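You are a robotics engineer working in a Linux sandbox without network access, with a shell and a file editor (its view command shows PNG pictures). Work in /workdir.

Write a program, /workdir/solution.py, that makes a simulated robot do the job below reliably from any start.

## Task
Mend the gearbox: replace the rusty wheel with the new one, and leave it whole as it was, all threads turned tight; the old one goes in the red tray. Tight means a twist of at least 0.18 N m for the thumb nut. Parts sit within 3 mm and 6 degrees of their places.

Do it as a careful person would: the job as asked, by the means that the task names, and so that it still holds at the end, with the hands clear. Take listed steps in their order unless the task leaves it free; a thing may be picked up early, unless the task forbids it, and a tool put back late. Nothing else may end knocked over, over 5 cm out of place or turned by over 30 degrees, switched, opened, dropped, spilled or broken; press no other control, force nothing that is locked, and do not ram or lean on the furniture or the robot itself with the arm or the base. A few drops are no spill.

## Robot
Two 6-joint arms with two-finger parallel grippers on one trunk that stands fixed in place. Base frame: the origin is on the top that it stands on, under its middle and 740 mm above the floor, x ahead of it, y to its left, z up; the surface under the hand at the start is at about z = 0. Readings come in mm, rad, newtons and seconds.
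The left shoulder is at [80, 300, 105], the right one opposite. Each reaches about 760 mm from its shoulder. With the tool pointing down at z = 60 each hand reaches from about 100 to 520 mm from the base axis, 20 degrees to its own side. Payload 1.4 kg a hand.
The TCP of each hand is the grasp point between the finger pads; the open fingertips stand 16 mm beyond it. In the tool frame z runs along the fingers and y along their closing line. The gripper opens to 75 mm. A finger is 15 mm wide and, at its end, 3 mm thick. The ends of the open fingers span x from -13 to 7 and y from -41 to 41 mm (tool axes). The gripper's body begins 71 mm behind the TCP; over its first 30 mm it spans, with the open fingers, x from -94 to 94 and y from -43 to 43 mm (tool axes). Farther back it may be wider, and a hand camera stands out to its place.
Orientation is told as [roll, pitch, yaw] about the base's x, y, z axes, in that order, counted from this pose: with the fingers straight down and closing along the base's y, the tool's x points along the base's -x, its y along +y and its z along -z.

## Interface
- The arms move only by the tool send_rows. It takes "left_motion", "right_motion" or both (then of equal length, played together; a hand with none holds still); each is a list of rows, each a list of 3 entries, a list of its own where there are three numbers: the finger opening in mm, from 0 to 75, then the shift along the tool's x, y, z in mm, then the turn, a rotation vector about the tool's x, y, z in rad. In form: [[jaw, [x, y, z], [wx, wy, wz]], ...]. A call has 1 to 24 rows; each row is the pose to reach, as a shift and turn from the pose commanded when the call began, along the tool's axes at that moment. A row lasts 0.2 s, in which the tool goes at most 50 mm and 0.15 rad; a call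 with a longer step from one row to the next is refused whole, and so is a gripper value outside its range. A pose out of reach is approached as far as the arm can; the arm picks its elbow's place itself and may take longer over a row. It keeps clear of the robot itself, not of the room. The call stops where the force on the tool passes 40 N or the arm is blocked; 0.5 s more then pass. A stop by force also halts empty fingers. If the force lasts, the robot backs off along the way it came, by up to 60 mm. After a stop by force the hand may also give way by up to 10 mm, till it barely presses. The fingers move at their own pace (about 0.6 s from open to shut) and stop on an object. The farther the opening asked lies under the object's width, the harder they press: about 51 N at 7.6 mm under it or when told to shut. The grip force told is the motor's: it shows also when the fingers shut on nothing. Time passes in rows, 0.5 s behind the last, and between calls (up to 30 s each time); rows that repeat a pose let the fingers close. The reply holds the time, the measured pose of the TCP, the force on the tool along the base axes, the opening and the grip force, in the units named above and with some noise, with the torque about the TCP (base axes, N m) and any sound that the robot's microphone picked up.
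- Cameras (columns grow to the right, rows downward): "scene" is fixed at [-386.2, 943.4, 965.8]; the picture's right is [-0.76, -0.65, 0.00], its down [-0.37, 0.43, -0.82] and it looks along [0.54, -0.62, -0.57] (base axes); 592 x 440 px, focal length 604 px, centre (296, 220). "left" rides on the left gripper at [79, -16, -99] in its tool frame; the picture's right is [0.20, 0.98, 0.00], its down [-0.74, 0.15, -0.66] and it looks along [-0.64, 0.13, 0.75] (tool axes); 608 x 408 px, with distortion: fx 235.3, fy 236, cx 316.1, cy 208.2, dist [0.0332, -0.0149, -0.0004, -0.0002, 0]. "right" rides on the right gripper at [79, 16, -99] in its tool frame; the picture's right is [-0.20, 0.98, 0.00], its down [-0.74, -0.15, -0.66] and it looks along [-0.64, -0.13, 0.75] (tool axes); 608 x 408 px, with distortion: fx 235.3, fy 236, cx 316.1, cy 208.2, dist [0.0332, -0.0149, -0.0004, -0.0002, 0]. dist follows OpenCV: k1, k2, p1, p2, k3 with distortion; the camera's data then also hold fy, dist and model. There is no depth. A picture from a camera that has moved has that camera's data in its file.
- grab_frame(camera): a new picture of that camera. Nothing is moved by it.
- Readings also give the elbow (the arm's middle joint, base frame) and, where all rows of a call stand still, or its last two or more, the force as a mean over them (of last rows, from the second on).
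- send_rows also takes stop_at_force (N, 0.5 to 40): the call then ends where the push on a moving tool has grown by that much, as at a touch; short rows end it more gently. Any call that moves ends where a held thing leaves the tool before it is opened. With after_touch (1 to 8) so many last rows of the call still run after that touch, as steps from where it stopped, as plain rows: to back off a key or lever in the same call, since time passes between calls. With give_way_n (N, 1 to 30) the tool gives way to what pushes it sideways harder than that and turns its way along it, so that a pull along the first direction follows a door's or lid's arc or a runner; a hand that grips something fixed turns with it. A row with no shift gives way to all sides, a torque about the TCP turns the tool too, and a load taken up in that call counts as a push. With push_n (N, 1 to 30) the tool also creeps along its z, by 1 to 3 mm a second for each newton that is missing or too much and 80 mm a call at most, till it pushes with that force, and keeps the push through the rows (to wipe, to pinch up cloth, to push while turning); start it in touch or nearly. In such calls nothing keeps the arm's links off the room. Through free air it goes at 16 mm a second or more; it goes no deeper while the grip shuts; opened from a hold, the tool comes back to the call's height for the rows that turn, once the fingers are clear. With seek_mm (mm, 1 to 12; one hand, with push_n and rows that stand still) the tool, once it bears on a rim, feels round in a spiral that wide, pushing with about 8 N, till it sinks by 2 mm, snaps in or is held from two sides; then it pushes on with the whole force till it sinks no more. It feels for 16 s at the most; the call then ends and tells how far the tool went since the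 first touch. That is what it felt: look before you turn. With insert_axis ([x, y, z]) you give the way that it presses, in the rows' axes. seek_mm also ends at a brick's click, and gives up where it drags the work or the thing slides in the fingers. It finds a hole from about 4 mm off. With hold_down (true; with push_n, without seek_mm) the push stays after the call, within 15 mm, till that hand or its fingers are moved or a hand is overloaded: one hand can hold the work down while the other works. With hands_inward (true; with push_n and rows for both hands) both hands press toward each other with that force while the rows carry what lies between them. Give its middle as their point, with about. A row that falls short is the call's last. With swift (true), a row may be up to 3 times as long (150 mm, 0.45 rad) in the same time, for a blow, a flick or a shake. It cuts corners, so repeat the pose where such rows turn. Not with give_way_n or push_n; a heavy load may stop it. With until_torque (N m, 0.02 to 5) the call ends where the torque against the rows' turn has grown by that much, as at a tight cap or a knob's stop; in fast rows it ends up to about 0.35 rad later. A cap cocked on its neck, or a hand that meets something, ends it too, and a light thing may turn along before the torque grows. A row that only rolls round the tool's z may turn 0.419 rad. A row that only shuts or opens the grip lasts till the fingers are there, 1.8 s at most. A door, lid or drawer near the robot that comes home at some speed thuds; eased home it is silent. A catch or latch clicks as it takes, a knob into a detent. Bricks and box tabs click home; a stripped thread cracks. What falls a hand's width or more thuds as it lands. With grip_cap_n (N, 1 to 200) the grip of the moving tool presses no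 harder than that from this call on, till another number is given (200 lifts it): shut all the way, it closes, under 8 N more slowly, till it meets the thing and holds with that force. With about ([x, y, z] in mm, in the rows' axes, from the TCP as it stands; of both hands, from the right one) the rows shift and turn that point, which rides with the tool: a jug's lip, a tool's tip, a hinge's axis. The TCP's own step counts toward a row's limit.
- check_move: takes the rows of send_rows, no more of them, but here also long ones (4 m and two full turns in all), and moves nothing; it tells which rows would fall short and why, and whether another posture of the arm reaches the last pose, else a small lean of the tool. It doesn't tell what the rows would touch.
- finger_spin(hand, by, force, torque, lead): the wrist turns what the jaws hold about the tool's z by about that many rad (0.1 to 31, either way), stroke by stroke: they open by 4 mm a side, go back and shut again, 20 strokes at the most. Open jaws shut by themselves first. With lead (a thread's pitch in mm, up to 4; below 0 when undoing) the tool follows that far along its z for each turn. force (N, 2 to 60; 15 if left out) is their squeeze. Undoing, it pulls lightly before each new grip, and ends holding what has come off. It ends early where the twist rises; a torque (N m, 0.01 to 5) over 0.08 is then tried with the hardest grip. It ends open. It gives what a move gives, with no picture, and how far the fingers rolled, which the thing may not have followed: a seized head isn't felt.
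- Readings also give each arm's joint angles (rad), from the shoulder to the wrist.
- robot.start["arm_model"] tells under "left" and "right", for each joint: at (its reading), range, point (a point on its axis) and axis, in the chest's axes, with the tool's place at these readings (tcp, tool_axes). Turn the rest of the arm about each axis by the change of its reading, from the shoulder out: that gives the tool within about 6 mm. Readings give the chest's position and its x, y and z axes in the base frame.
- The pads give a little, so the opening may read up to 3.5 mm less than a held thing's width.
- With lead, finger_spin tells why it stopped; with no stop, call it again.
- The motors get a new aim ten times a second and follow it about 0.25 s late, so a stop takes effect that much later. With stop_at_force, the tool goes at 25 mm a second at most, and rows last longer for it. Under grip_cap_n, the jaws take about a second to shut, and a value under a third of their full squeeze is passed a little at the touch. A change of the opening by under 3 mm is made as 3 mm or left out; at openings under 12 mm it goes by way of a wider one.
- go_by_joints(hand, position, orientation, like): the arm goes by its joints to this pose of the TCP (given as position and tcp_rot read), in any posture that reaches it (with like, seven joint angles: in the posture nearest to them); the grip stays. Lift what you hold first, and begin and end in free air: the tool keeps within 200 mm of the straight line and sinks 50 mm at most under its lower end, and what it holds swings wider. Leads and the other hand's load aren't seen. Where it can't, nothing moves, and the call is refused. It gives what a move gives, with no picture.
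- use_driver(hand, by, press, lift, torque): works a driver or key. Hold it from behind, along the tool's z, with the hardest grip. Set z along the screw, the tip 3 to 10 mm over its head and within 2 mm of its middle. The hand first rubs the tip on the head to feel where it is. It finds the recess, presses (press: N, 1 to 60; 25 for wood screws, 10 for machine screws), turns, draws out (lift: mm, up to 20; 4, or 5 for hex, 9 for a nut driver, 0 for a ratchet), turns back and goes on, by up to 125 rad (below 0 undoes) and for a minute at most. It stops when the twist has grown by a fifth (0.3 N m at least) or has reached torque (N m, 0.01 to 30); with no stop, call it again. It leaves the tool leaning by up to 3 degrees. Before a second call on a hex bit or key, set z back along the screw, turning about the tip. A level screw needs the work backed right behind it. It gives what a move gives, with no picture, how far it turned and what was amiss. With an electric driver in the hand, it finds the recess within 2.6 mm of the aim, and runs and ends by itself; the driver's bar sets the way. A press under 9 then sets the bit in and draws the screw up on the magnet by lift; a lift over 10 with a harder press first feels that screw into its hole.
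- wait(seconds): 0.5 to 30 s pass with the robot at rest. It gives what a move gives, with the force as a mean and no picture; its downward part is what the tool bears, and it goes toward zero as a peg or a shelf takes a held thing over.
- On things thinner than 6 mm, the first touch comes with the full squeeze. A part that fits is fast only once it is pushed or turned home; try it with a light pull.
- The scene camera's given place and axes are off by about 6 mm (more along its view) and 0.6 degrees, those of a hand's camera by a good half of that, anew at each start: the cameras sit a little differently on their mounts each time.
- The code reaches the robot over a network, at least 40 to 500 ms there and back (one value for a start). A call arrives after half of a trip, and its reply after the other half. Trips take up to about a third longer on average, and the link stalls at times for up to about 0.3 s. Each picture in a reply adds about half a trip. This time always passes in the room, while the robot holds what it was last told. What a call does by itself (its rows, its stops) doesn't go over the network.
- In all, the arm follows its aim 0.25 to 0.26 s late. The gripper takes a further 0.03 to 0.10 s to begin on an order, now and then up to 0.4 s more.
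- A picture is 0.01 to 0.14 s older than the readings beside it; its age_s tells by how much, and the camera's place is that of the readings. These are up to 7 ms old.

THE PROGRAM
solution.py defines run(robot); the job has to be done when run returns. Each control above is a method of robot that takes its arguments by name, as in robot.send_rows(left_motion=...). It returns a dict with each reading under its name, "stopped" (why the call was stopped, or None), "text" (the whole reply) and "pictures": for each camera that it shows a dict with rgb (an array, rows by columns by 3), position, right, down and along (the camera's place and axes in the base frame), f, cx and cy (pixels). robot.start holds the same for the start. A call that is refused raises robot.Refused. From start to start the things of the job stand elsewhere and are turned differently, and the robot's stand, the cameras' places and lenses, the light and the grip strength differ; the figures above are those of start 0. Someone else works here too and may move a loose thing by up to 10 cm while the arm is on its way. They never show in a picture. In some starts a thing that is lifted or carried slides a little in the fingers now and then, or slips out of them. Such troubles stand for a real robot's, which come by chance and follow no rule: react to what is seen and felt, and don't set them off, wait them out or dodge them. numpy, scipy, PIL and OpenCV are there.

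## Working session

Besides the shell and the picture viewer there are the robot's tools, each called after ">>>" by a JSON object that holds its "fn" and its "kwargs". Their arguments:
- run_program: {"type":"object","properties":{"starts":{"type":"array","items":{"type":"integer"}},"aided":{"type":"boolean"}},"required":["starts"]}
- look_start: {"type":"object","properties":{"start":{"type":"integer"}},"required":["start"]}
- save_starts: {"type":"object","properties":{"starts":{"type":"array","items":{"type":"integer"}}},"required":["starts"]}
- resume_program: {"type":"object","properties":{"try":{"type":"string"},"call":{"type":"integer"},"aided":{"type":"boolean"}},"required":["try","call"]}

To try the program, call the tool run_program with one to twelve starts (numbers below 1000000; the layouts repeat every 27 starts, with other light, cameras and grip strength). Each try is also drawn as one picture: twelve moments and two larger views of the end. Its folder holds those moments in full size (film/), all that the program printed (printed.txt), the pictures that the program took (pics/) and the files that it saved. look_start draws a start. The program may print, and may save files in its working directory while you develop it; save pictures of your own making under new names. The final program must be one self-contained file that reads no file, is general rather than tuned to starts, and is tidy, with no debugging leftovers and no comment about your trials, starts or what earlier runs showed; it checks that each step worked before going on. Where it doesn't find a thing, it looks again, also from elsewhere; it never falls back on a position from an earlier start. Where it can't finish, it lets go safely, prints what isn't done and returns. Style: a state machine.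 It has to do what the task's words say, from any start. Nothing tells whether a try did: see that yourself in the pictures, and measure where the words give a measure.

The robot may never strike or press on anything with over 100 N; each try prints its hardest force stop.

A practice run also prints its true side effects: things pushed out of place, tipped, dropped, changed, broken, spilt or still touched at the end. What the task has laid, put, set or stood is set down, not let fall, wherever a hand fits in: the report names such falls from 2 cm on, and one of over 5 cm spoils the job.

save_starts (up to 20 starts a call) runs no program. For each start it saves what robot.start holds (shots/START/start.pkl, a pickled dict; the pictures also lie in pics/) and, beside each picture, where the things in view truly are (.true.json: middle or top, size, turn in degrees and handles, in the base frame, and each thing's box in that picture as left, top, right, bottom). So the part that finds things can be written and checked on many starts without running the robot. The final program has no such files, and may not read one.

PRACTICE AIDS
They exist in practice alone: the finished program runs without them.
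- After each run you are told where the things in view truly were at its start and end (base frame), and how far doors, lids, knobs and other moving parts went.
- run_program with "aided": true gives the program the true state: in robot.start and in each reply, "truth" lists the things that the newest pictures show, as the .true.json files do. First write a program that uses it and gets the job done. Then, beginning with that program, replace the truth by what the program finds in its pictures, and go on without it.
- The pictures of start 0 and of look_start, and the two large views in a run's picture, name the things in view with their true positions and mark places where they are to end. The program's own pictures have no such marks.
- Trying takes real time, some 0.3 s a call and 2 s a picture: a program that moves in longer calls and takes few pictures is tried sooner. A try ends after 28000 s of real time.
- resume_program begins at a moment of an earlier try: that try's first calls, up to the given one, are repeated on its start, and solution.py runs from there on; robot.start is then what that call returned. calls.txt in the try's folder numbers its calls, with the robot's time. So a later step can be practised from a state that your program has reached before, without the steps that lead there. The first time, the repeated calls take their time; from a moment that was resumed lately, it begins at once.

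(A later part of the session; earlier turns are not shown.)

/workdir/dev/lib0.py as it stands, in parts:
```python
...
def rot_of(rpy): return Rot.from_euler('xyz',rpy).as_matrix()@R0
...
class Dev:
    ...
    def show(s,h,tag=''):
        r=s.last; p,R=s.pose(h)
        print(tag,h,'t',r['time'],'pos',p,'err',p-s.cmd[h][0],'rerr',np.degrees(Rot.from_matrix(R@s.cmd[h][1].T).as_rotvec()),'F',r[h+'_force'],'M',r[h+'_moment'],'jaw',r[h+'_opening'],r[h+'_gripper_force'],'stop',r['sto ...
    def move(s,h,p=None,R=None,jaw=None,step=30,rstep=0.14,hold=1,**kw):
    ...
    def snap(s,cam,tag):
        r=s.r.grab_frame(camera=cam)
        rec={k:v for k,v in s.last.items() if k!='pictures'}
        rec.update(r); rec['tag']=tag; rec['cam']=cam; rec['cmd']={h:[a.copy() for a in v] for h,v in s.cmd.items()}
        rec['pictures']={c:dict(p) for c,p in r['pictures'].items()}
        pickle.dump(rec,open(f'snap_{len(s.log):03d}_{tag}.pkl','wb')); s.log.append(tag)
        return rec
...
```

View /workdir/pics/m.png

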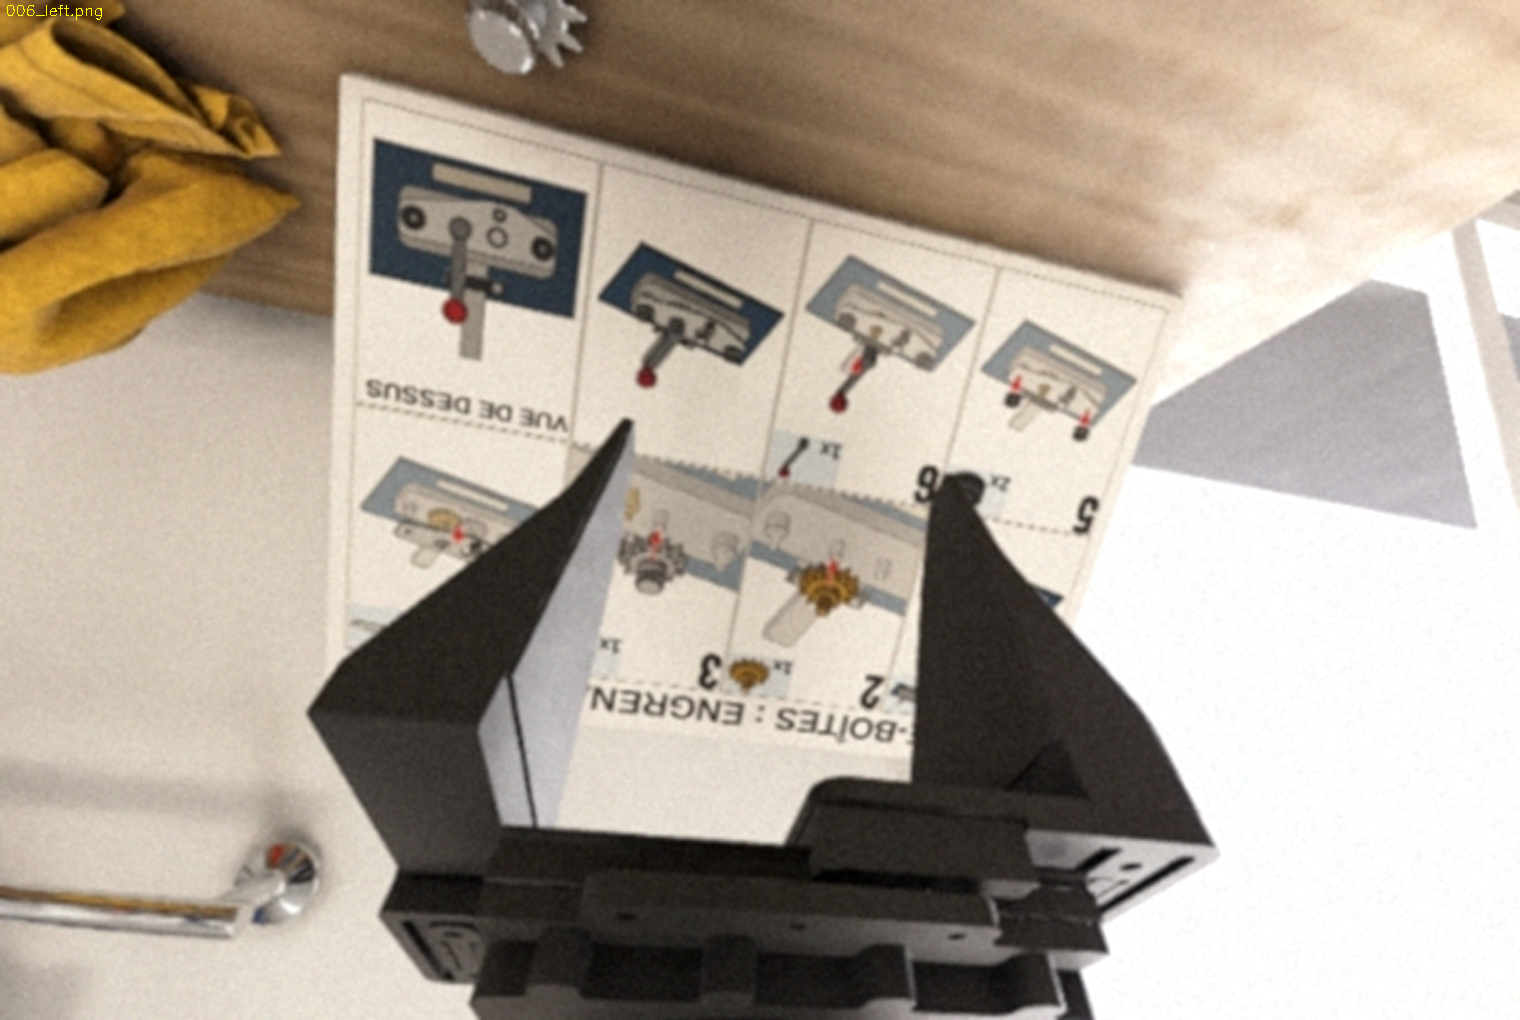

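View /workdir/pics/m2.png

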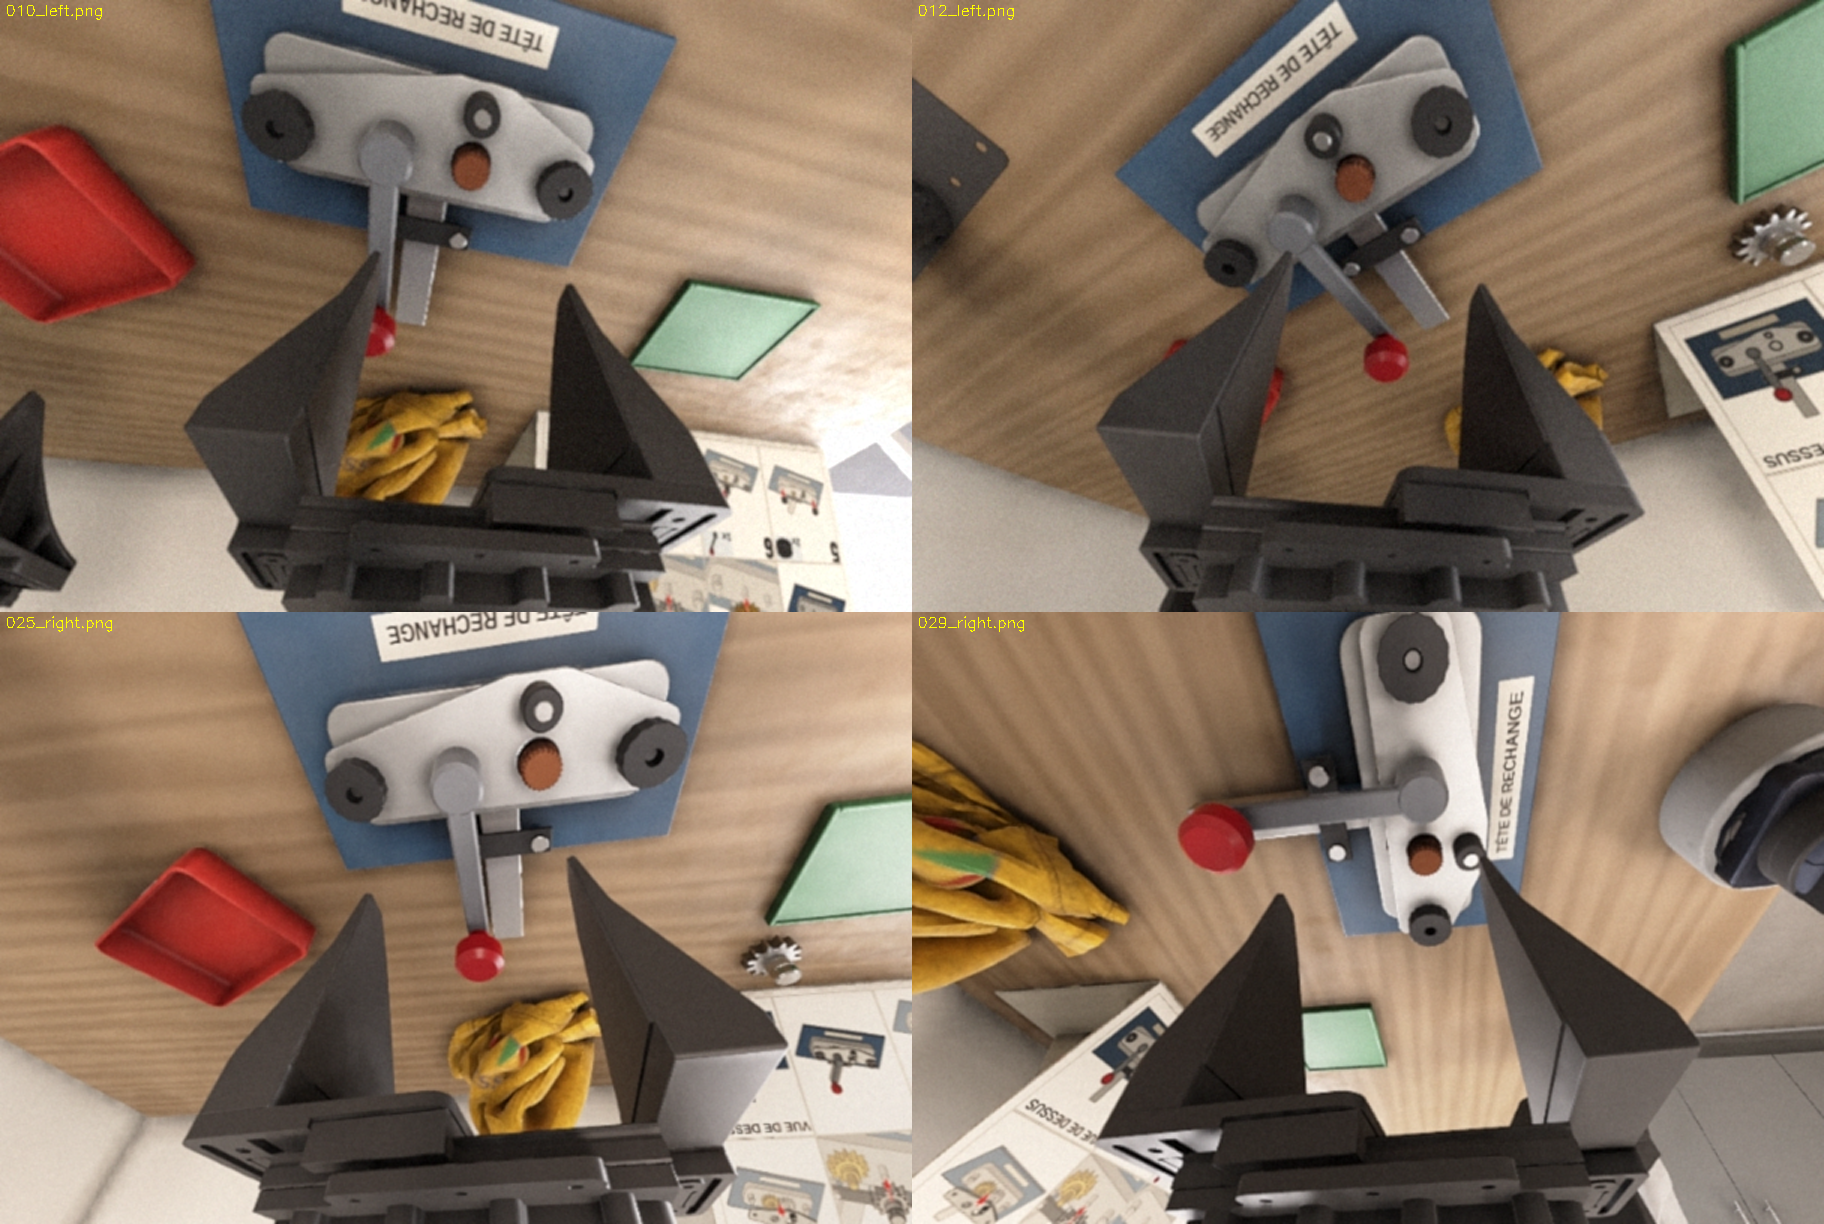

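```bash
cd /workdir; cat > dev/geo.py <<'E'
import json,glob,os,pickle
import numpy as np
np.set_printoptions(precision=2,suppress=True,linewidth=200)
acc={}
for s in range(27):
    t=json.load(open(f'shots/{s}/pics/000_scene.true.json'))['things']
    n=[x for x in t if x['name']=='thumb nut']
    a,b=np.array(n[0]['centre']),np.array(n[1]['centre'])
    o=(a+b)/2; u=(b-a)[:2]; L=np.linalg.norm(u); u/=L; v=np.array([-u[1],u[0]])
    acc.setdefault('L',[]).append([L,np.degrees(np.arctan2(u[1],u[0]))-n[0]['yaw']])
    for x in t:
        if x['name'] in('gearbox housing','gear cover','crank','rusty wheel'):
            c=np.array(x['centre'])-o
            acc.setdefault(x['name'],[]).append([c[:2]@u,c[:2]@v,x['centre'][2],*x['size'],*x['foot_top_z'],x['yaw']-n[0]['yaw']])
    acc.setdefault('nuts',[]).append(n[0]['foot_top_z']+n[1]['foot_top_z']+n[0]['size'])
    d=pickle.load(open(f'shots/{s}/start.pkl','rb')); P=d['pictures']
    print(s,P['scene']['position'],P['scene']['along'],P['scene']['f'],P['scene']['rgb'].shape,P['left']['f'],P['left']['cx'],P['left']['cy'],P['left']['dist'][:2],P['right']['f'],P['left']['rgb'].shape,d['left_position'],d['chest position'])
for k,v in acc.items(): print(k,np.mean(v,0),np.std(v,0))
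import sys; sys.path.insert(0,'dev'); from lib0 import *
for s in [0,1,2,3,27,54]:
    d=pickle.load(open(f'shots/{s}/start.pkl','rb'))
    for h in ('left','right'):
        R=rot_of(d[h+'_tcp_rot']); P=d['pictures'][h]
        print(s,h,R.T@(P['position']-d[h+'_position']),R.T@P['along'],R.T@P['right'],P['f'],P['cx'],P['cy'])
E
python3 dev/geo.py
```

```text
0 [-386.2  943.4  965.8] [ 0.54 -0.62 -0.57] 604.4 (440, 592, 3) 235.3 316.1 208.2 [ 0.03 -0.01] 235.3 (408, 608, 3) [396.5, 296.3, 116.4] [0.2, -0.2, 105.1]
1 [-237.8 1041.2  958.5] [ 0.42 -0.68 -0.6 ] 604.4 (440, 592, 3) 235.3 316.1 208.2 [ 0.03 -0.01] 235.3 (408, 608, 3) [397.0, 296.5, 116.8] [0.0, 0.0, 105.1]
2 [-427.9 -556.1  669.6] [ 0.69  0.53 -0.5 ] 561.0 (440, 592, 3) 235.3 316.1 208.2 [ 0.03 -0.01] 235.3 (408, 608, 3) [396.3, 296.8, 117.0] [-0.0, 0.1, 104.9]
3 [  41.7   87.2 1137.4] [ 0.17 -0.   -0.99] 539.2 (440, 592, 3) 235.3 316.1 208.2 [ 0.03 -0.01] 235.3 (408, 608, 3) [393.1, 296.9, 111.6] [-0.0, -0.1, 105.1]
4 [-289.8 -480.1  703.6] [ 0.65  0.52 -0.55] 604.4 (440, 592, 3) 235.3 316.1 208.2 [ 0.03 -0.01] 235.3 (408, 608, 3) [395.7, 296.4, 117.5] [-0.2, -0.1, 105.0]
5 [-115.6  505.9  964.7] [ 0.42 -0.41 -0.81] 525.7 (440, 592, 3) 235.3 316.1 208.2 [ 0.03 -0.01] 235.3 (408, 608, 3) [396.3, 296.3, 117.1] [-0.3, 0.1, 105.1]
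6 [-126.1  744.2  770.5] [ 0.5  -0.63 -0.59] 536.3 (440, 592, 3) 235.3 316.1 208.2 [ 0.03 -0.01] 235.3 (408, 608, 3) [397.2, 296.4, 117.0] [-0.2, -0.0, 104.9]
7 [-162.6  878.  1168.4] [ 0.38 -0.57 -0.72] 604.4 (440, 592, 3) 235.3 316.1 208.2 [ 0.03 -0.01] 235.3 (408, 608, 3) [396.8, 297.3, 119.1] [0.0, -0.0, 105.0]
8 [-264.6  608.4  899.2] [ 0.59 -0.45 -0.67] 531.2 (440, 592, 3) 235.3 316.1 208.2 [ 0.03 -0.01] 235.3 (408, 608, 3) [395.8, 296.7, 117.3] [-0.0, 0.2, 105.1]
9 [-390.8 -522.7  748. ] [ 0.62  0.53 -0.57] 577.1 (440, 592, 3) 235.3 316.1 208.2 [ 0.03 -0.01] 235.3 (408, 608, 3) [395.9, 296.4, 116.9] [0.0, 0.2, 105.0]
10 [-133.7 -248.5 1452.9] [ 0.27  0.28 -0.92] 571.2 (440, 592, 3) 235.3 316.1 208.2 [ 0.03 -0.01] 235.3 (408, 608, 3) [398.0, 296.5, 117.5] [-0.0, -0.1, 105.1]
11 [-239.2  395.5  944.1] [ 0.51 -0.34 -0.79] 531.2 (440, 592, 3) 235.3 316.1 208.2 [ 0.03 -0.01] 235.3 (408, 608, 3) [395.0, 296.3, 128.2] [-0.0, -0.1, 104.9]
12 [-91.  851.2 686. ] [ 0.41 -0.73 -0.55] 512.5 (440, 592, 3) 235.3 316.1 208.2 [ 0.03 -0.01] 235.3 (408, 608, 3) [396.0, 296.5, 109.8] [-0.1, 0.1, 105.1]
13 [-490.3 1099.9 1158.5] [ 0.49 -0.65 -0.58] 604.4 (440, 592, 3) 235.3 316.1 208.2 [ 0.03 -0.01] 235.3 (408, 608, 3) [398.2, 296.8, 122.5] [0.1, 0.1, 105.1]
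14 [-75.4   6.  642.7] [ 0.7   0.05 -0.72] 256.1 (440, 592, 3) 235.3 316.1 208.2 [ 0.03 -0.01] 235.3 (408, 608, 3) [393.7, 296.6, 119.7] [0.1, 0.0, 105.1]
15 [-391.5  876.3 1056. ] [ 0.54 -0.56 -0.63] 604.4 (440, 592, 3) 235.3 316.1 208.2 [ 0.03 -0.01] 235.3 (408, 608, 3) [397.1, 297.1, 117.0] [0.1, 0.1, 105.0]
16 [ 18.2 885.4 681.7] [ 0.25 -0.78 -0.57] 533.8 (440, 592, 3) 235.3 316.1 208.2 [ 0.03 -0.01] 235.3 (408, 608, 3) [396.7, 296.9, 116.6] [-0.0, 0.0, 104.9]
17 [-107.   -35.1 1113.8] [ 0.39  0.12 -0.91] 604.4 (440, 592, 3) 235.3 316.1 208.2 [ 0.03 -0.01] 235.3 (408, 608, 3) [397.6, 296.5, 122.7] [0.0, 0.0, 105.0]
18 [-172.6  589.4  997.5] [ 0.47 -0.39 -0.79] 558.1 (440, 592, 3) 235.3 316.1 208.2 [ 0.03 -0.01] 235.3 (408, 608, 3) [397.2, 296.3, 117.3] [0.1, 0.0, 104.9]
19 [-573.6 1243.2 1179.8] [ 0.48 -0.66 -0.57] 604.4 (440, 592, 3) 235.3 316.1 208.2 [ 0.03 -0.01] 235.3 (408, 608, 3) [395.1, 296.3, 117.1] [0.2, -0.0, 105.0]
20 [-451.2  800.1 1596.3] [ 0.45 -0.4  -0.8 ] 604.4 (440, 592, 3) 235.3 316.1 208.2 [ 0.03 -0.01] 235.3 (408, 608, 3) [394.6, 296.7, 117.2] [-0.3, 0.0, 105.1]
21 [-163.3 -337.8  947.5] [ 0.51  0.41 -0.75] 604.4 (440, 592, 3) 235.3 316.1 208.2 [ 0.03 -0.01] 235.3 (408, 608, 3) [396.9, 296.8, 111.8] [-0.1, -0.2, 105.0]
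22 [-242.3  749.6  691.1] [ 0.59 -0.63 -0.5 ] 527.8 (440, 592, 3) 235.3 316.1 208.2 [ 0.03 -0.01] 235.3 (408, 608, 3) [395.6, 296.5, 116.9] [0.0, 0.1, 105.0]
23 [-229.9 -631.5  842.8] [ 0.48  0.52 -0.7 ] 604.4 (440, 592, 3) 235.3 316.1 208.2 [ 0.03 -0.01] 235.3 (408, 608, 3) [396.3, 296.7, 116.8] [-0.1, -0.0, 105.0]
24 [-94.4 745.1 845.1] [ 0.41 -0.61 -0.68] 549.1 (440, 592, 3) 235.3 316.1 208.2 [ 0.03 -0.01] 235.3 (408, 608, 3) [396.9, 296.7, 116.5] [-0.2, -0.0, 105.1]
25 [-218.1  713.   856.2] [ 0.54 -0.55 -0.63] 512.2 (440, 592, 3) 235.3 316.1 208.2 [ 0.03 -0.01] 235.3 (408, 608, 3) [393.1, 297.5, 118.2] [0.0, -0.0, 105.2]
26 [-107.   712.1  846.9] [ 0.42 -0.59 -0.69] 533.2 (440, 592, 3) 235.3 316.1 208.2 [ 0.03 -0.01] 235.3 (408, 608, 3) [398.3, 296.2, 117.1] [0.2, -0.1, 105.2]
L [148.01   0.03] [0.36 0.39]
gearbox housing [ -0.02  37.42  29.   240.   225.    58.     0.    58.     0.  ] [0.28 0.31 0.   0.   0.   0.   0.   0.   0.  ]
gear cover [ -0.19  -8.13  53.   180.    60.    23.    42.    65.     0.  ] [0.38 0.33 0.   0.   0.   0.   0.   0.   0.  ]
crank [ 21.99  49.72  76.    53.   121.    54.    49.   103.    15.  ] [0.43 0.33 0.   0.   0.   0.   0.   0.   0.  ]
rusty wheel [-21.27  -0.04  45.    48.    48.    34.    28.    62.     0.  ] [0.39 0.29 0.   0.   0.   0.   0.   0.   0.  ]
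nuts [46.85 64.   46.   63.   30.   30.   17.  ] [0.36 0.   0.   0.   0.   0.   0.  ]
0 left [ 78.5  -15.4  -99.44] [-0.64  0.13  0.75] [0.2  0.98 0.  ] 235.3 316.1 208.2
0 right [ 78.81  17.17 -98.6 ] [-0.64 -0.13  0.75] [-0.2   0.98 -0.  ] 235.3 316.1 208.2
1 left [ 77.9  -16.8  -99.31] [-0.64  0.13  0.75] [0.2  0.98 0.  ] 235.3 316.1 208.2
1 right [ 78.03  16.3  -98.59] [-0.64 -0.13  0.75] [-0.2   0.98 -0.  ] 235.3 316.1 208.2
2 left [ 79.2  -17.2  -99.42] [-0.64  0.13  0.75] [0.2  0.98 0.  ] 235.3 316.1 208.2
2 right [ 79.1   15.9  -99.03] [-0.64 -0.13  0.75] [-0.2   0.98  0.  ] 235.3 316.1 208.2
3 left [ 78.15 -16.65 -99.39] [-0.64  0.13  0.75] [0.2  0.98 0.  ] 235.3 316.1 208.2
3 right [ 77.99  16.1  -98.71] [-0.64 -0.13  0.75] [-0.2   0.98  0.  ] 235.3 316.1 208.2
27 left [ 80.1 -17.  -99.4] [-0.64  0.13  0.75] [0.2  0.98 0.  ] 235.3 316.1 208.2
27 right [ 79.61  15.66 -98.83] [-0.64 -0.13  0.76] [-0.2   0.98 -0.  ] 235.3 316.1 208.2
54 left [ 78.1  -16.1  -99.44] [-0.64  0.13  0.75] [ 0.2   0.98 -0.  ] 235.3 316.1 208.2
54 right [ 78.12  16.77 -99.09] [-0.64 -0.13  0.75] [-0.2   0.98  0.  ] 235.3 316.1 208.2
```

```bash
cd /workdir; cat > dev/m3.py <<'E'
import pickle,cv2,numpy as np
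T=[];L=[]
for s in range(27):
    d=pickle.load(open(f'shots/{s}/start.pkl','rb'))
    im=cv2.resize(d['pictures']['scene']['rgb'][:,:,::-1],None,fx=.56,fy=.56,interpolation=cv2.INTER_AREA).copy(); cv2.putText(im,str(s),(3,15),0,.6,(0,0,255),2); T.append(im)
T+= [T[0]*0]*3
cv2.imwrite('pics/m.png',np.vstack([np.hstack(T[i:i+6]) for i in range(0,30,6)]))
for s in [0,27,54,1,2,3,4,5,6,7,8,9]:
    d=pickle.load(open(f'shots/{s}/start.pkl','rb'))
    im=cv2.resize(d['pictures']['left']['rgb'][:,:,::-1],None,fx=.8,fy=.8,interpolation=cv2.INTER_AREA).copy(); cv2.putText(im,str(s),(3,15),0,.6,(0,0,255),2); L.append(im)
cv2.imwrite('pics/m2.png',np.vstack([np.hstack(L[i:i+4]) for i in range(0,12,4)]))
E
python3 dev/m3.py
```

```text
(no output)
```

View /workdir/pics/m.png

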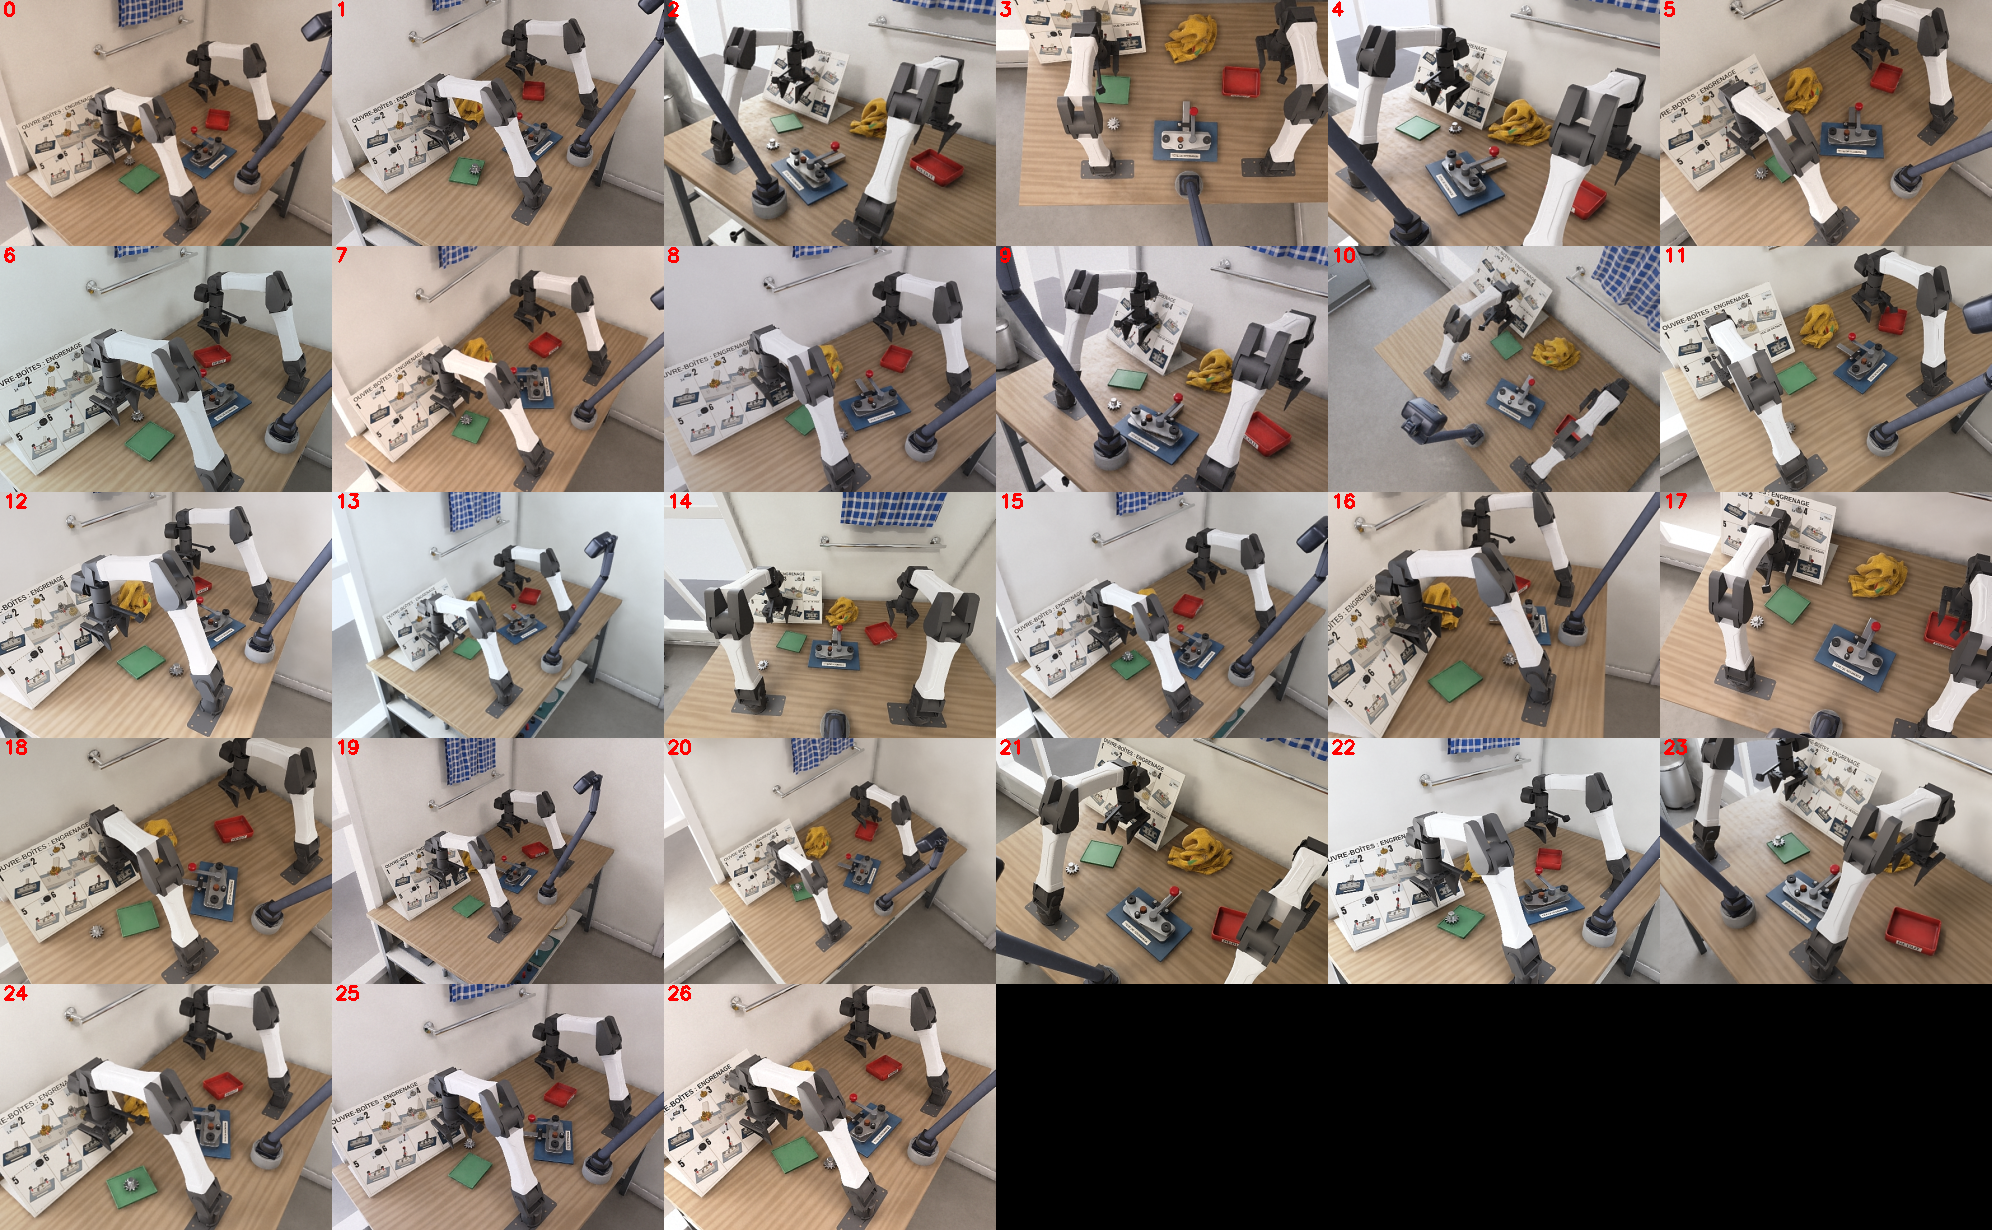

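View /workdir/pics/m2.png

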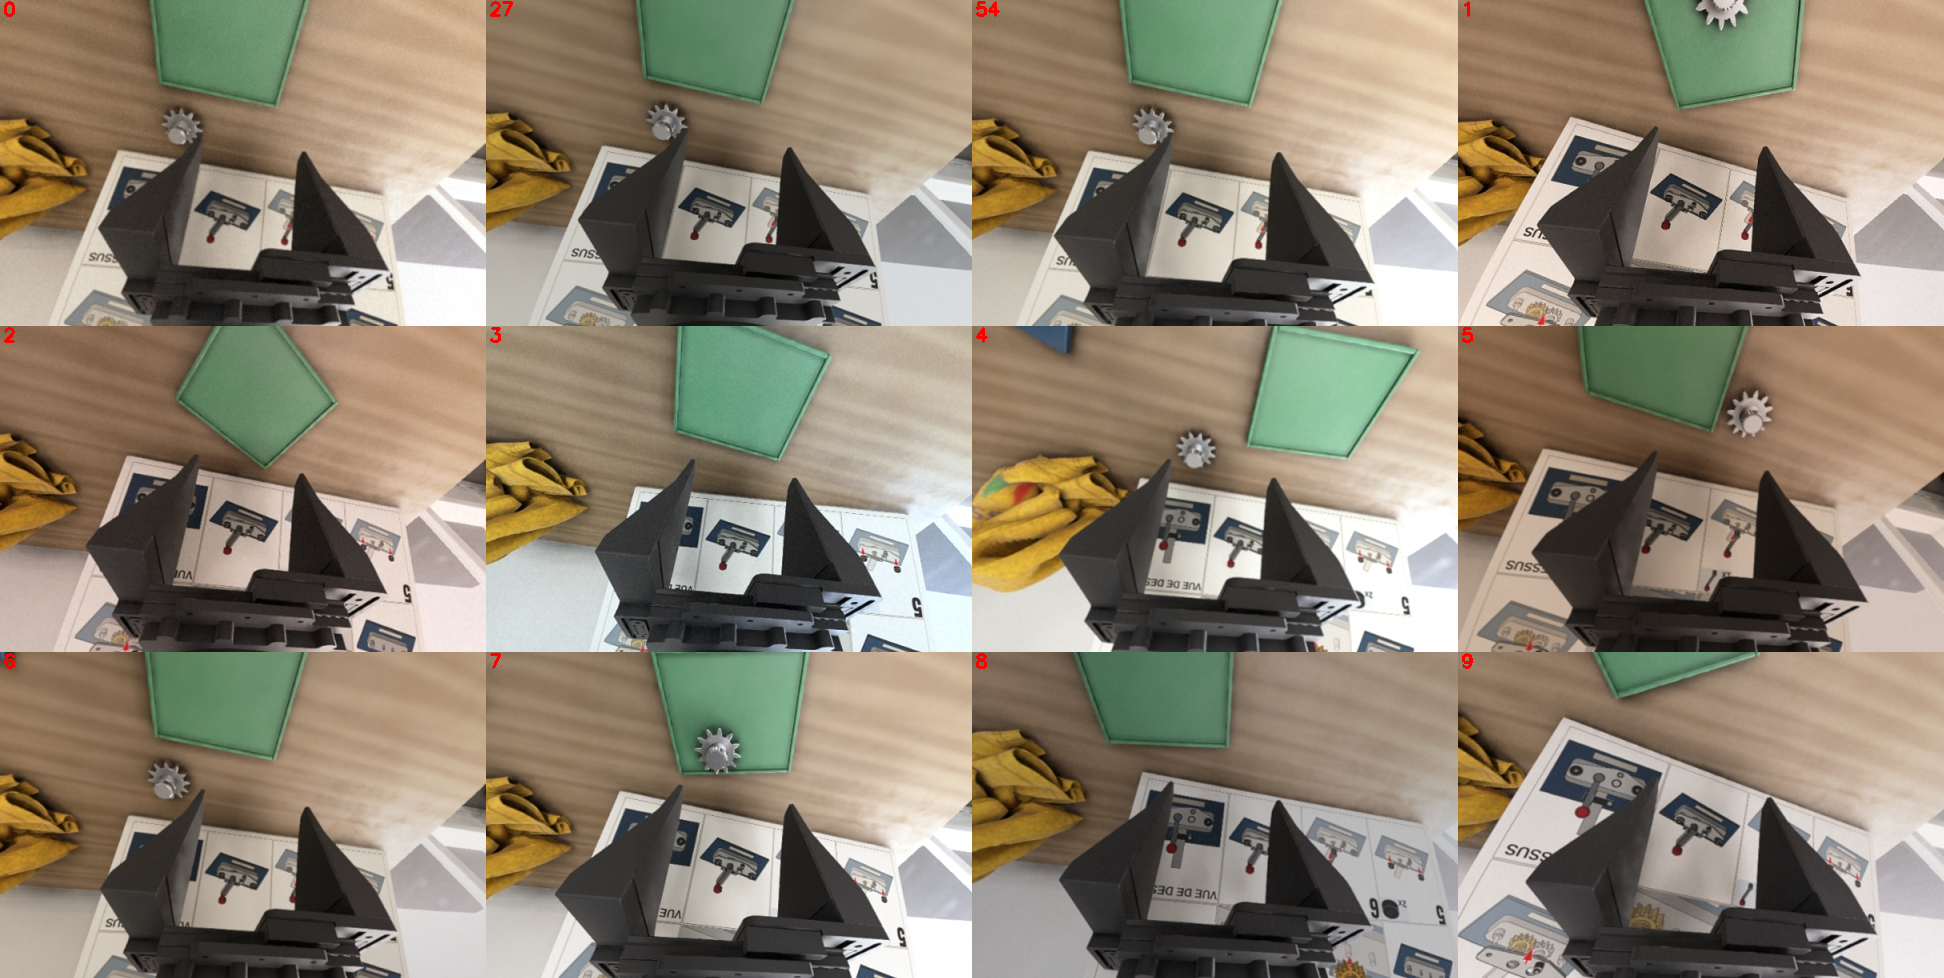

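```bash
cd /workdir; cat > dev/e2.py <<'E'
def brief(r): return ' | '.join(l for l in r['text'].split('\n') if not any(l.startswith(k) for k in('left_','right_','chest','time')))
def run(robot):
    D=Dev(robot)
    D.move('left',[330,300,150],rot_of([0,0,0]))
    for yaw in [-0.8,-1.57]:
        r=D.move('left',[230,-10,150],rot_of([0,0,yaw])); D.show('left'); print(brief(r),r['left_joint angles'])
    for w in (0.3,0.6,1.0,-0.3,-1,-2):
        r=robot.check_move(left_motion=[[75,[0,0,0],[0,0,w]]]); print(w,r['text'])
    D.snap('scene','s')
E
cat dev/lib0.py dev/e2.py > solution.py
```

```text
(no output)
```

>>> {"fn": "run_program", "kwargs": {"starts": [0], "aided": true}}

```text
start 0: the program ran to its end; ended at 8 s after 10 calls; force stops 0; side effects: none; picture: runs/005_start0/film.png
truly, at the start (base frame, mm): gearbox housing middle [251.0, -32.0, 29.0], turned -91.0 degrees; new wheel middle [442.0, 218.0, 17.0], turned 31.0 degrees; gear cover middle [205.0, -31.0, 53.0], turned -91.0 degrees; thumb nut middle [215.0, 43.0, 55.0], turned -91.0 degrees; thumb nut middle [212.0, -105.0, 55.0], turned -91.0 degrees; crank middle [263.0, -54.0, 76.0], turned -76.0 degrees; rusty wheel middle [214.0, -10.0, 45.0], turned -91.0 degrees; scrap top [333.0, -290.0, 4.0], turned -62.0 degrees; red tray middle [333.0, -290.0, 16.0], turned -62.0 degrees; green parts tray middle [340.0, 260.0, 6.0], turned -90.0 degrees; opener leaflet middle [599.0, 339.0, 133.0], turned -91.0 degrees; yellow t-shirt middle [568.0, -33.0, 38.0], its own corners (two of the hem, then the upper outer ends) [[653.0, -44.0, 2.0], [563.0, -60.0, 2.0], [550.0, 67.0, 1.0], [625.0, -108.0, 2.0]], the middle of its top edge [479.0, 27.0, 1.0], 17% lying open
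truly, at the end (base frame, mm): gearbox housing middle [251.0, -32.0, 29.0], turned -91.0 degrees; new wheel middle [442.0, 218.0, 17.0], turned 31.0 degrees; gear cover middle [205.0, -31.0, 53.0], turned -91.0 degrees; thumb nut middle [212.0, -105.0, 55.0], turned -91.0 degrees; crank middle [263.0, -54.0, 76.0], turned -76.0 degrees; rusty wheel middle [214.0, -10.0, 45.0], turned -91.0 degrees; scrap top [333.0, -290.0, 4.0], turned -62.0 degrees; red tray middle [333.0, -290.0, 16.0], turned -62.0 degrees; green parts tray middle [340.0, 260.0, 6.0], turned -90.0 degrees; yellow t-shirt middle [568.0, -33.0, 38.0], its own corners (two of the hem, then the upper outer ends) [[653.0, -44.0, 2.0], [563.0, -60.0, 2.0], [550.0, 67.0, 1.0], [625.0, -108.0, 2.0]], the middle of its top edge [479.0, 27.0, 1.0], 17% lying open
 left t 4.3 pos [233.7  -1.6 149.9] err [ 3.7  8.4 -0.1] rerr [-0.36 -0.04  1.26] F [-2.4, 4.2, -2.2] M [-0.02, -0.01, -0.03] jaw 74.9 0.1 stop None
left hand out of reach, approached as far as the arm can: row 11 (row 11: joint 4 at its end (1 is at the shoulder); short by 8.0 mm and 0.017 rad) | left joints allow a turn about the tool's z of: [2.443, -1.745] [1.018, 0.482, 0.0, 1.124, 1.531, 1.569, 0.239]
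 left t 6.4 pos [233.4  -3.  147.3] err [ 3.4  7.  -2.7] rerr [0.11 0.12 1.38] F [1.0, -1.2, 0.3] M [-0.04, -0.03, 0.01] jaw 74.9 0.0 stop None
left joints allow a turn about the tool's z of: [1.571, -2.618] [1.105, 0.478, 0.0, 1.141, 1.525, 1.571, -0.442]
0.3 every row is in reach
0.6 every row is in reach
1.0 every row is in reach
-0.3 every row is in reach
-1 every row is in reach
-2 every row is in reach
```

```bash
cd /workdir; cat > dev/lib1.py <<'E'
import numpy as np, pickle, cv2, time, os
from scipy.spatial.transform import Rotation as Rot
np.set_printoptions(precision=2,suppress=True,linewidth=200)
R0=np.diag([-1.,1,-1])
def rodr(w): return cv2.Rodrigues(np.asarray(w,float))[0]
def logr(R): return Rot.from_matrix(R).as_rotvec()
def TF(R=np.eye(3),p=(0,0,0)):
    T=np.eye(4); T[:3,:3]=R; T[:3,3]=p; return T
def inv(T): return TF(T[:3,:3].T,-T[:3,:3].T@T[:3,3])
def rz(a): return rodr([0,0,a])
def rot_of(rpy): return Rot.from_euler('xyz',rpy).as_matrix()@R0
def rpy_of(R): return Rot.from_matrix(R@R0).as_euler('xyz')
def pose_of(r,h): return TF(rot_of(r[h+'_tcp_rot']),r[h+'_position'])
def cam_of(P):
    R=np.array([P['right'],P['down'],P['along']],float).T; u,_,vt=np.linalg.svd(R)
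    return TF(u@vt,P['position'])
class Kin:
    def __init__(s,start,h):
        m=start['arm_model'][h]; s.idx=[i for i in range(7) if np.any(m['axis'][i])]
        ch=np.array(start['chest position'])
        s.ax=np.array([m['axis'][i] for i in s.idx],float); s.ax/=np.linalg.norm(s.ax,axis=1)[:,None]
        s.pt=np.array([m['point'][i] for i in s.idx],float)+ch
        s.at=np.array(m['at'])[s.idx]; s.rg=np.array(m['range'])[s.idx]
        u,_,vt=np.linalg.svd(np.array(m['tool_axes']).T)
        s.T=TF(u@vt,np.array(m['tcp'])+ch)
    def fk(s,q,jac=False):
        T=np.eye(4); A=[];P=[]
        for a,c,d in zip(s.ax,s.pt,q-s.at):
            A.append(T[:3,:3]@a); P.append(T[:3,:3]@c+T[:3,3])
            R=rodr(a*d); T=T@TF(R,c-R@c)
        T=T@s.T
        if not jac: return T
        A=np.array(A); return T,np.vstack([np.cross(A,T[:3,3]-np.array(P)).T,A.T])
    def ik(s,G,margin=0.03):
        d=G[:3,3]-s.pt[0]; q=np.array([np.arctan2(d[1],d[0])*s.ax[0,2],.3,1.7,1.1,1.57,0])
        T=s.fk(q); q[5]=np.clip(logr(G[:3,:3]@T[:3,:3].T)@(s.fk(q,True)[1][3:,5]),-2.5,2.5)
        for it in range(40):
            T,J=s.fk(q,True); e=np.r_[G[:3,3]-T[:3,3],200*logr(G[:3,:3]@T[:3,:3].T)]
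            if np.linalg.norm(e)<0.02: break
            J[3:]*=200; dq=np.linalg.solve(J.T@J+25*np.eye(6),J.T@e); q=q+dq*min(1,0.4/np.abs(dq).max())
        ok=np.linalg.norm(e)<0.1 and (q>s.rg[:,0]+margin).all() and (q<s.rg[:,1]-margin).all() and q[2]>0.35
        return q,ok
def brief(r): return ' | '.join(l for l in r['text'].split('\n') if not any(l.startswith(k) for k in('left_','right_','chest','time','left joints allow','right joints allow')))
class Dev:
    def __init__(s,robot):
        s.r=robot; s.last=robot.start; s.n=0
        st=robot.start if 'arm_model' in robot.start else pickle.load(open('/workdir/shots/0/start.pkl','rb'))
        s.kin={h:Kin(st,h) for h in('left','right')}
        s.jaw={h:min(75,max(0,robot.start[h+'_opening'])) if robot.start[h+'_gripper_force']<3 else 0 for h in('left','right')}
        s.cmd={h:s.pose(h) for h in s.kin}
    def pose(s,h): return pose_of(s.last,h)
    def q(s,h): return np.array(s.last[h+'_joint angles'])[s.kin[h].idx]
    def show(s,h,tag=''):
        r=s.last; T=s.pose(h); C=s.cmd[h]
        print(tag,h,'t',r['time'],'pos',T[:3,3],'err',T[:3,3]-C[:3,3],'rerr',np.degrees(logr(T[:3,:3]@C[:3,:3].T)),'F',r[h+'_force'],'M',r[h+'_moment'],'jaw',r[h+'_opening'],r[h+'_gripper_force'],'stop',r['stopped'],brief(r))
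    def play(s,h,Ts,jaws=None,**kw):
        jaws=jaws or [s.jaw[h]]*len(Ts)
        for i in range(0,len(Ts),24):
            C=inv(s.cmd[h]); rows=[]
            for T,j in zip(Ts[i:i+24],jaws[i:i+24]):
                D=C@T; rows.append([float(j),D[:3,3].tolist(),logr(D[:3,:3]).tolist()])
            s.last=s.r.send_rows(**{h+'_motion':rows},**kw); s.cmd[h]=Ts[i:i+24][-1]
            if s.last['stopped'] or 'out of reach' in s.last['text']:
                s.show(h,'STOP'); s.cmd[h]=s.pose(h); break
        s.jaw[h]=jaws[-1]
        return s.last
    def line(s,h,G=None,jaw=None,step=25,rstep=0.14,hold=1,**kw):
        A=s.cmd[h]; G=A if G is None else G
        if jaw is not None: s.jaw[h]=jaw
        d=G[:3,3]-A[:3,3]; w=logr(G[:3,:3]@A[:3,:3].T)
        n=int(max(1,np.ceil(np.linalg.norm(d)/step),np.ceil(np.linalg.norm(w)/rstep)))
        return s.play(h,[TF(rodr(w*f)@A[:3,:3],A[:3,3]+d*f) for f in [min(1,(i+1)/n) for i in range(n+hold)]],**kw)
    def joints(s,h,G,jaw=None,**kw):
        K=s.kin[h]; q0,_=K.ik(s.cmd[h]); q1,ok=K.ik(G)
        if abs(q0[5]-s.q(h)[5])>1: q0=s.q(h)
        if not ok: print('NOT REACHABLE',G[:3,3],q1); return None
        if jaw is not None: s.jaw[h]=jaw
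        n=1
        while True:
            Ts=[s.cmd[h]]+[K.fk(q0+(q1-q0)*(i+1)/n) for i in range(n)]
            if all(np.linalg.norm(a[:3,3]-b[:3,3])<35 and np.linalg.norm(logr(a[:3,:3].T@b[:3,:3]))<0.14 for a,b in zip(Ts,Ts[1:])): break
            n+=1
        return s.play(h,Ts[1:]+[G],**kw)
    def snap(s,cam,tag='',**extra):
        r=s.r.grab_frame(camera=cam)
        rec={k:v for k,v in s.last.items() if k!='pictures'}
        rec.update(r); rec['tag']=tag; rec['cam']=cam; rec['cmd']={h:v.copy() for h,v in s.cmd.items()}
        rec['pictures']={c:dict(p) for c,p in r['pictures'].items()}; rec.update(extra)
        pickle.dump(rec,open(f'snap_{s.n:03d}_{tag}.pkl','wb')); s.n+=1
        return rec
def truth(r,name): return [t for t in r['truth'] if t['name']==name]
def box_truth(things):
    n=[t for t in things if t['name']=='thumb nut']; hs=[t for t in things if t['name']=='gearbox housing'][0]
    R=rz(np.radians(hs['yaw'])); c=np.array(hs['centre'])-R@[0,37.5,0]; c[2]=0
    return TF(R,c)
CAMT={h:TF(np.array([[.2*sg,.98,0],[-.74,.15*sg,-.66],[-.64,.13*sg,.75]]).T,[79,-16*sg,-99]) for h,sg in(('left',1),('right',-1))}
def orbit(D,h,G,n,tag,seed=0,zmin=128,target=(0,0,40),dist=(150,260),spread=45):
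    rng=np.random.default_rng(seed); K=D.kin[h]; V=[]
    while len(V)<n:
        R=rz(rng.uniform(-3.1,3.1))@rodr([rng.uniform(-.3,.3),rng.uniform(-.5,.45),0])@R0
        c=G[:3,:3]@(np.array(target)+[rng.uniform(-spread,spread),0,0])+G[:3,3]
        ray=R@CAMT[h][:3,:3]@np.array([rng.uniform(-.1,.1),rng.uniform(-.42,-.3),1]); ray/=np.linalg.norm(ray)
        p=c-ray*rng.uniform(*dist)-R@CAMT[h][:3,3]
        if p[2]<zmin or p[0]<120: continue
        q,ok=K.ik(TF(R,p),0.06)
        cp=p+R@CAMT[h][:3,3]
        if ok and np.hypot(*cp[:2])>130 and cp[0]>60: V.append((q[5],TF(R,p)))
    V.sort(key=lambda v:v[0])
    for _,T in V:
        D.joints(h,T); D.show(h); D.snap(h,tag)
E
cat > dev/e3.py <<'E'
def run(robot):
    D=Dev(robot); G=box_truth(robot.start['truth'])
    for h,sg in(('left',1),('right',-1)):
        home=TF(R0,[300,300*sg,150])
        D.joints(h,home)
        for j in (75,50,30,18,0):
            D.line(h,jaw=j,hold=4); D.snap(h,'jaw')
        D.line(h,jaw=75,hold=3)
        orbit(D,h,G,14,'orb',seed=sg+1,zmin=135)
        D.joints(h,home)
E
cat dev/lib1.py dev/e3.py > solution.py
```

```text
(no output)
```

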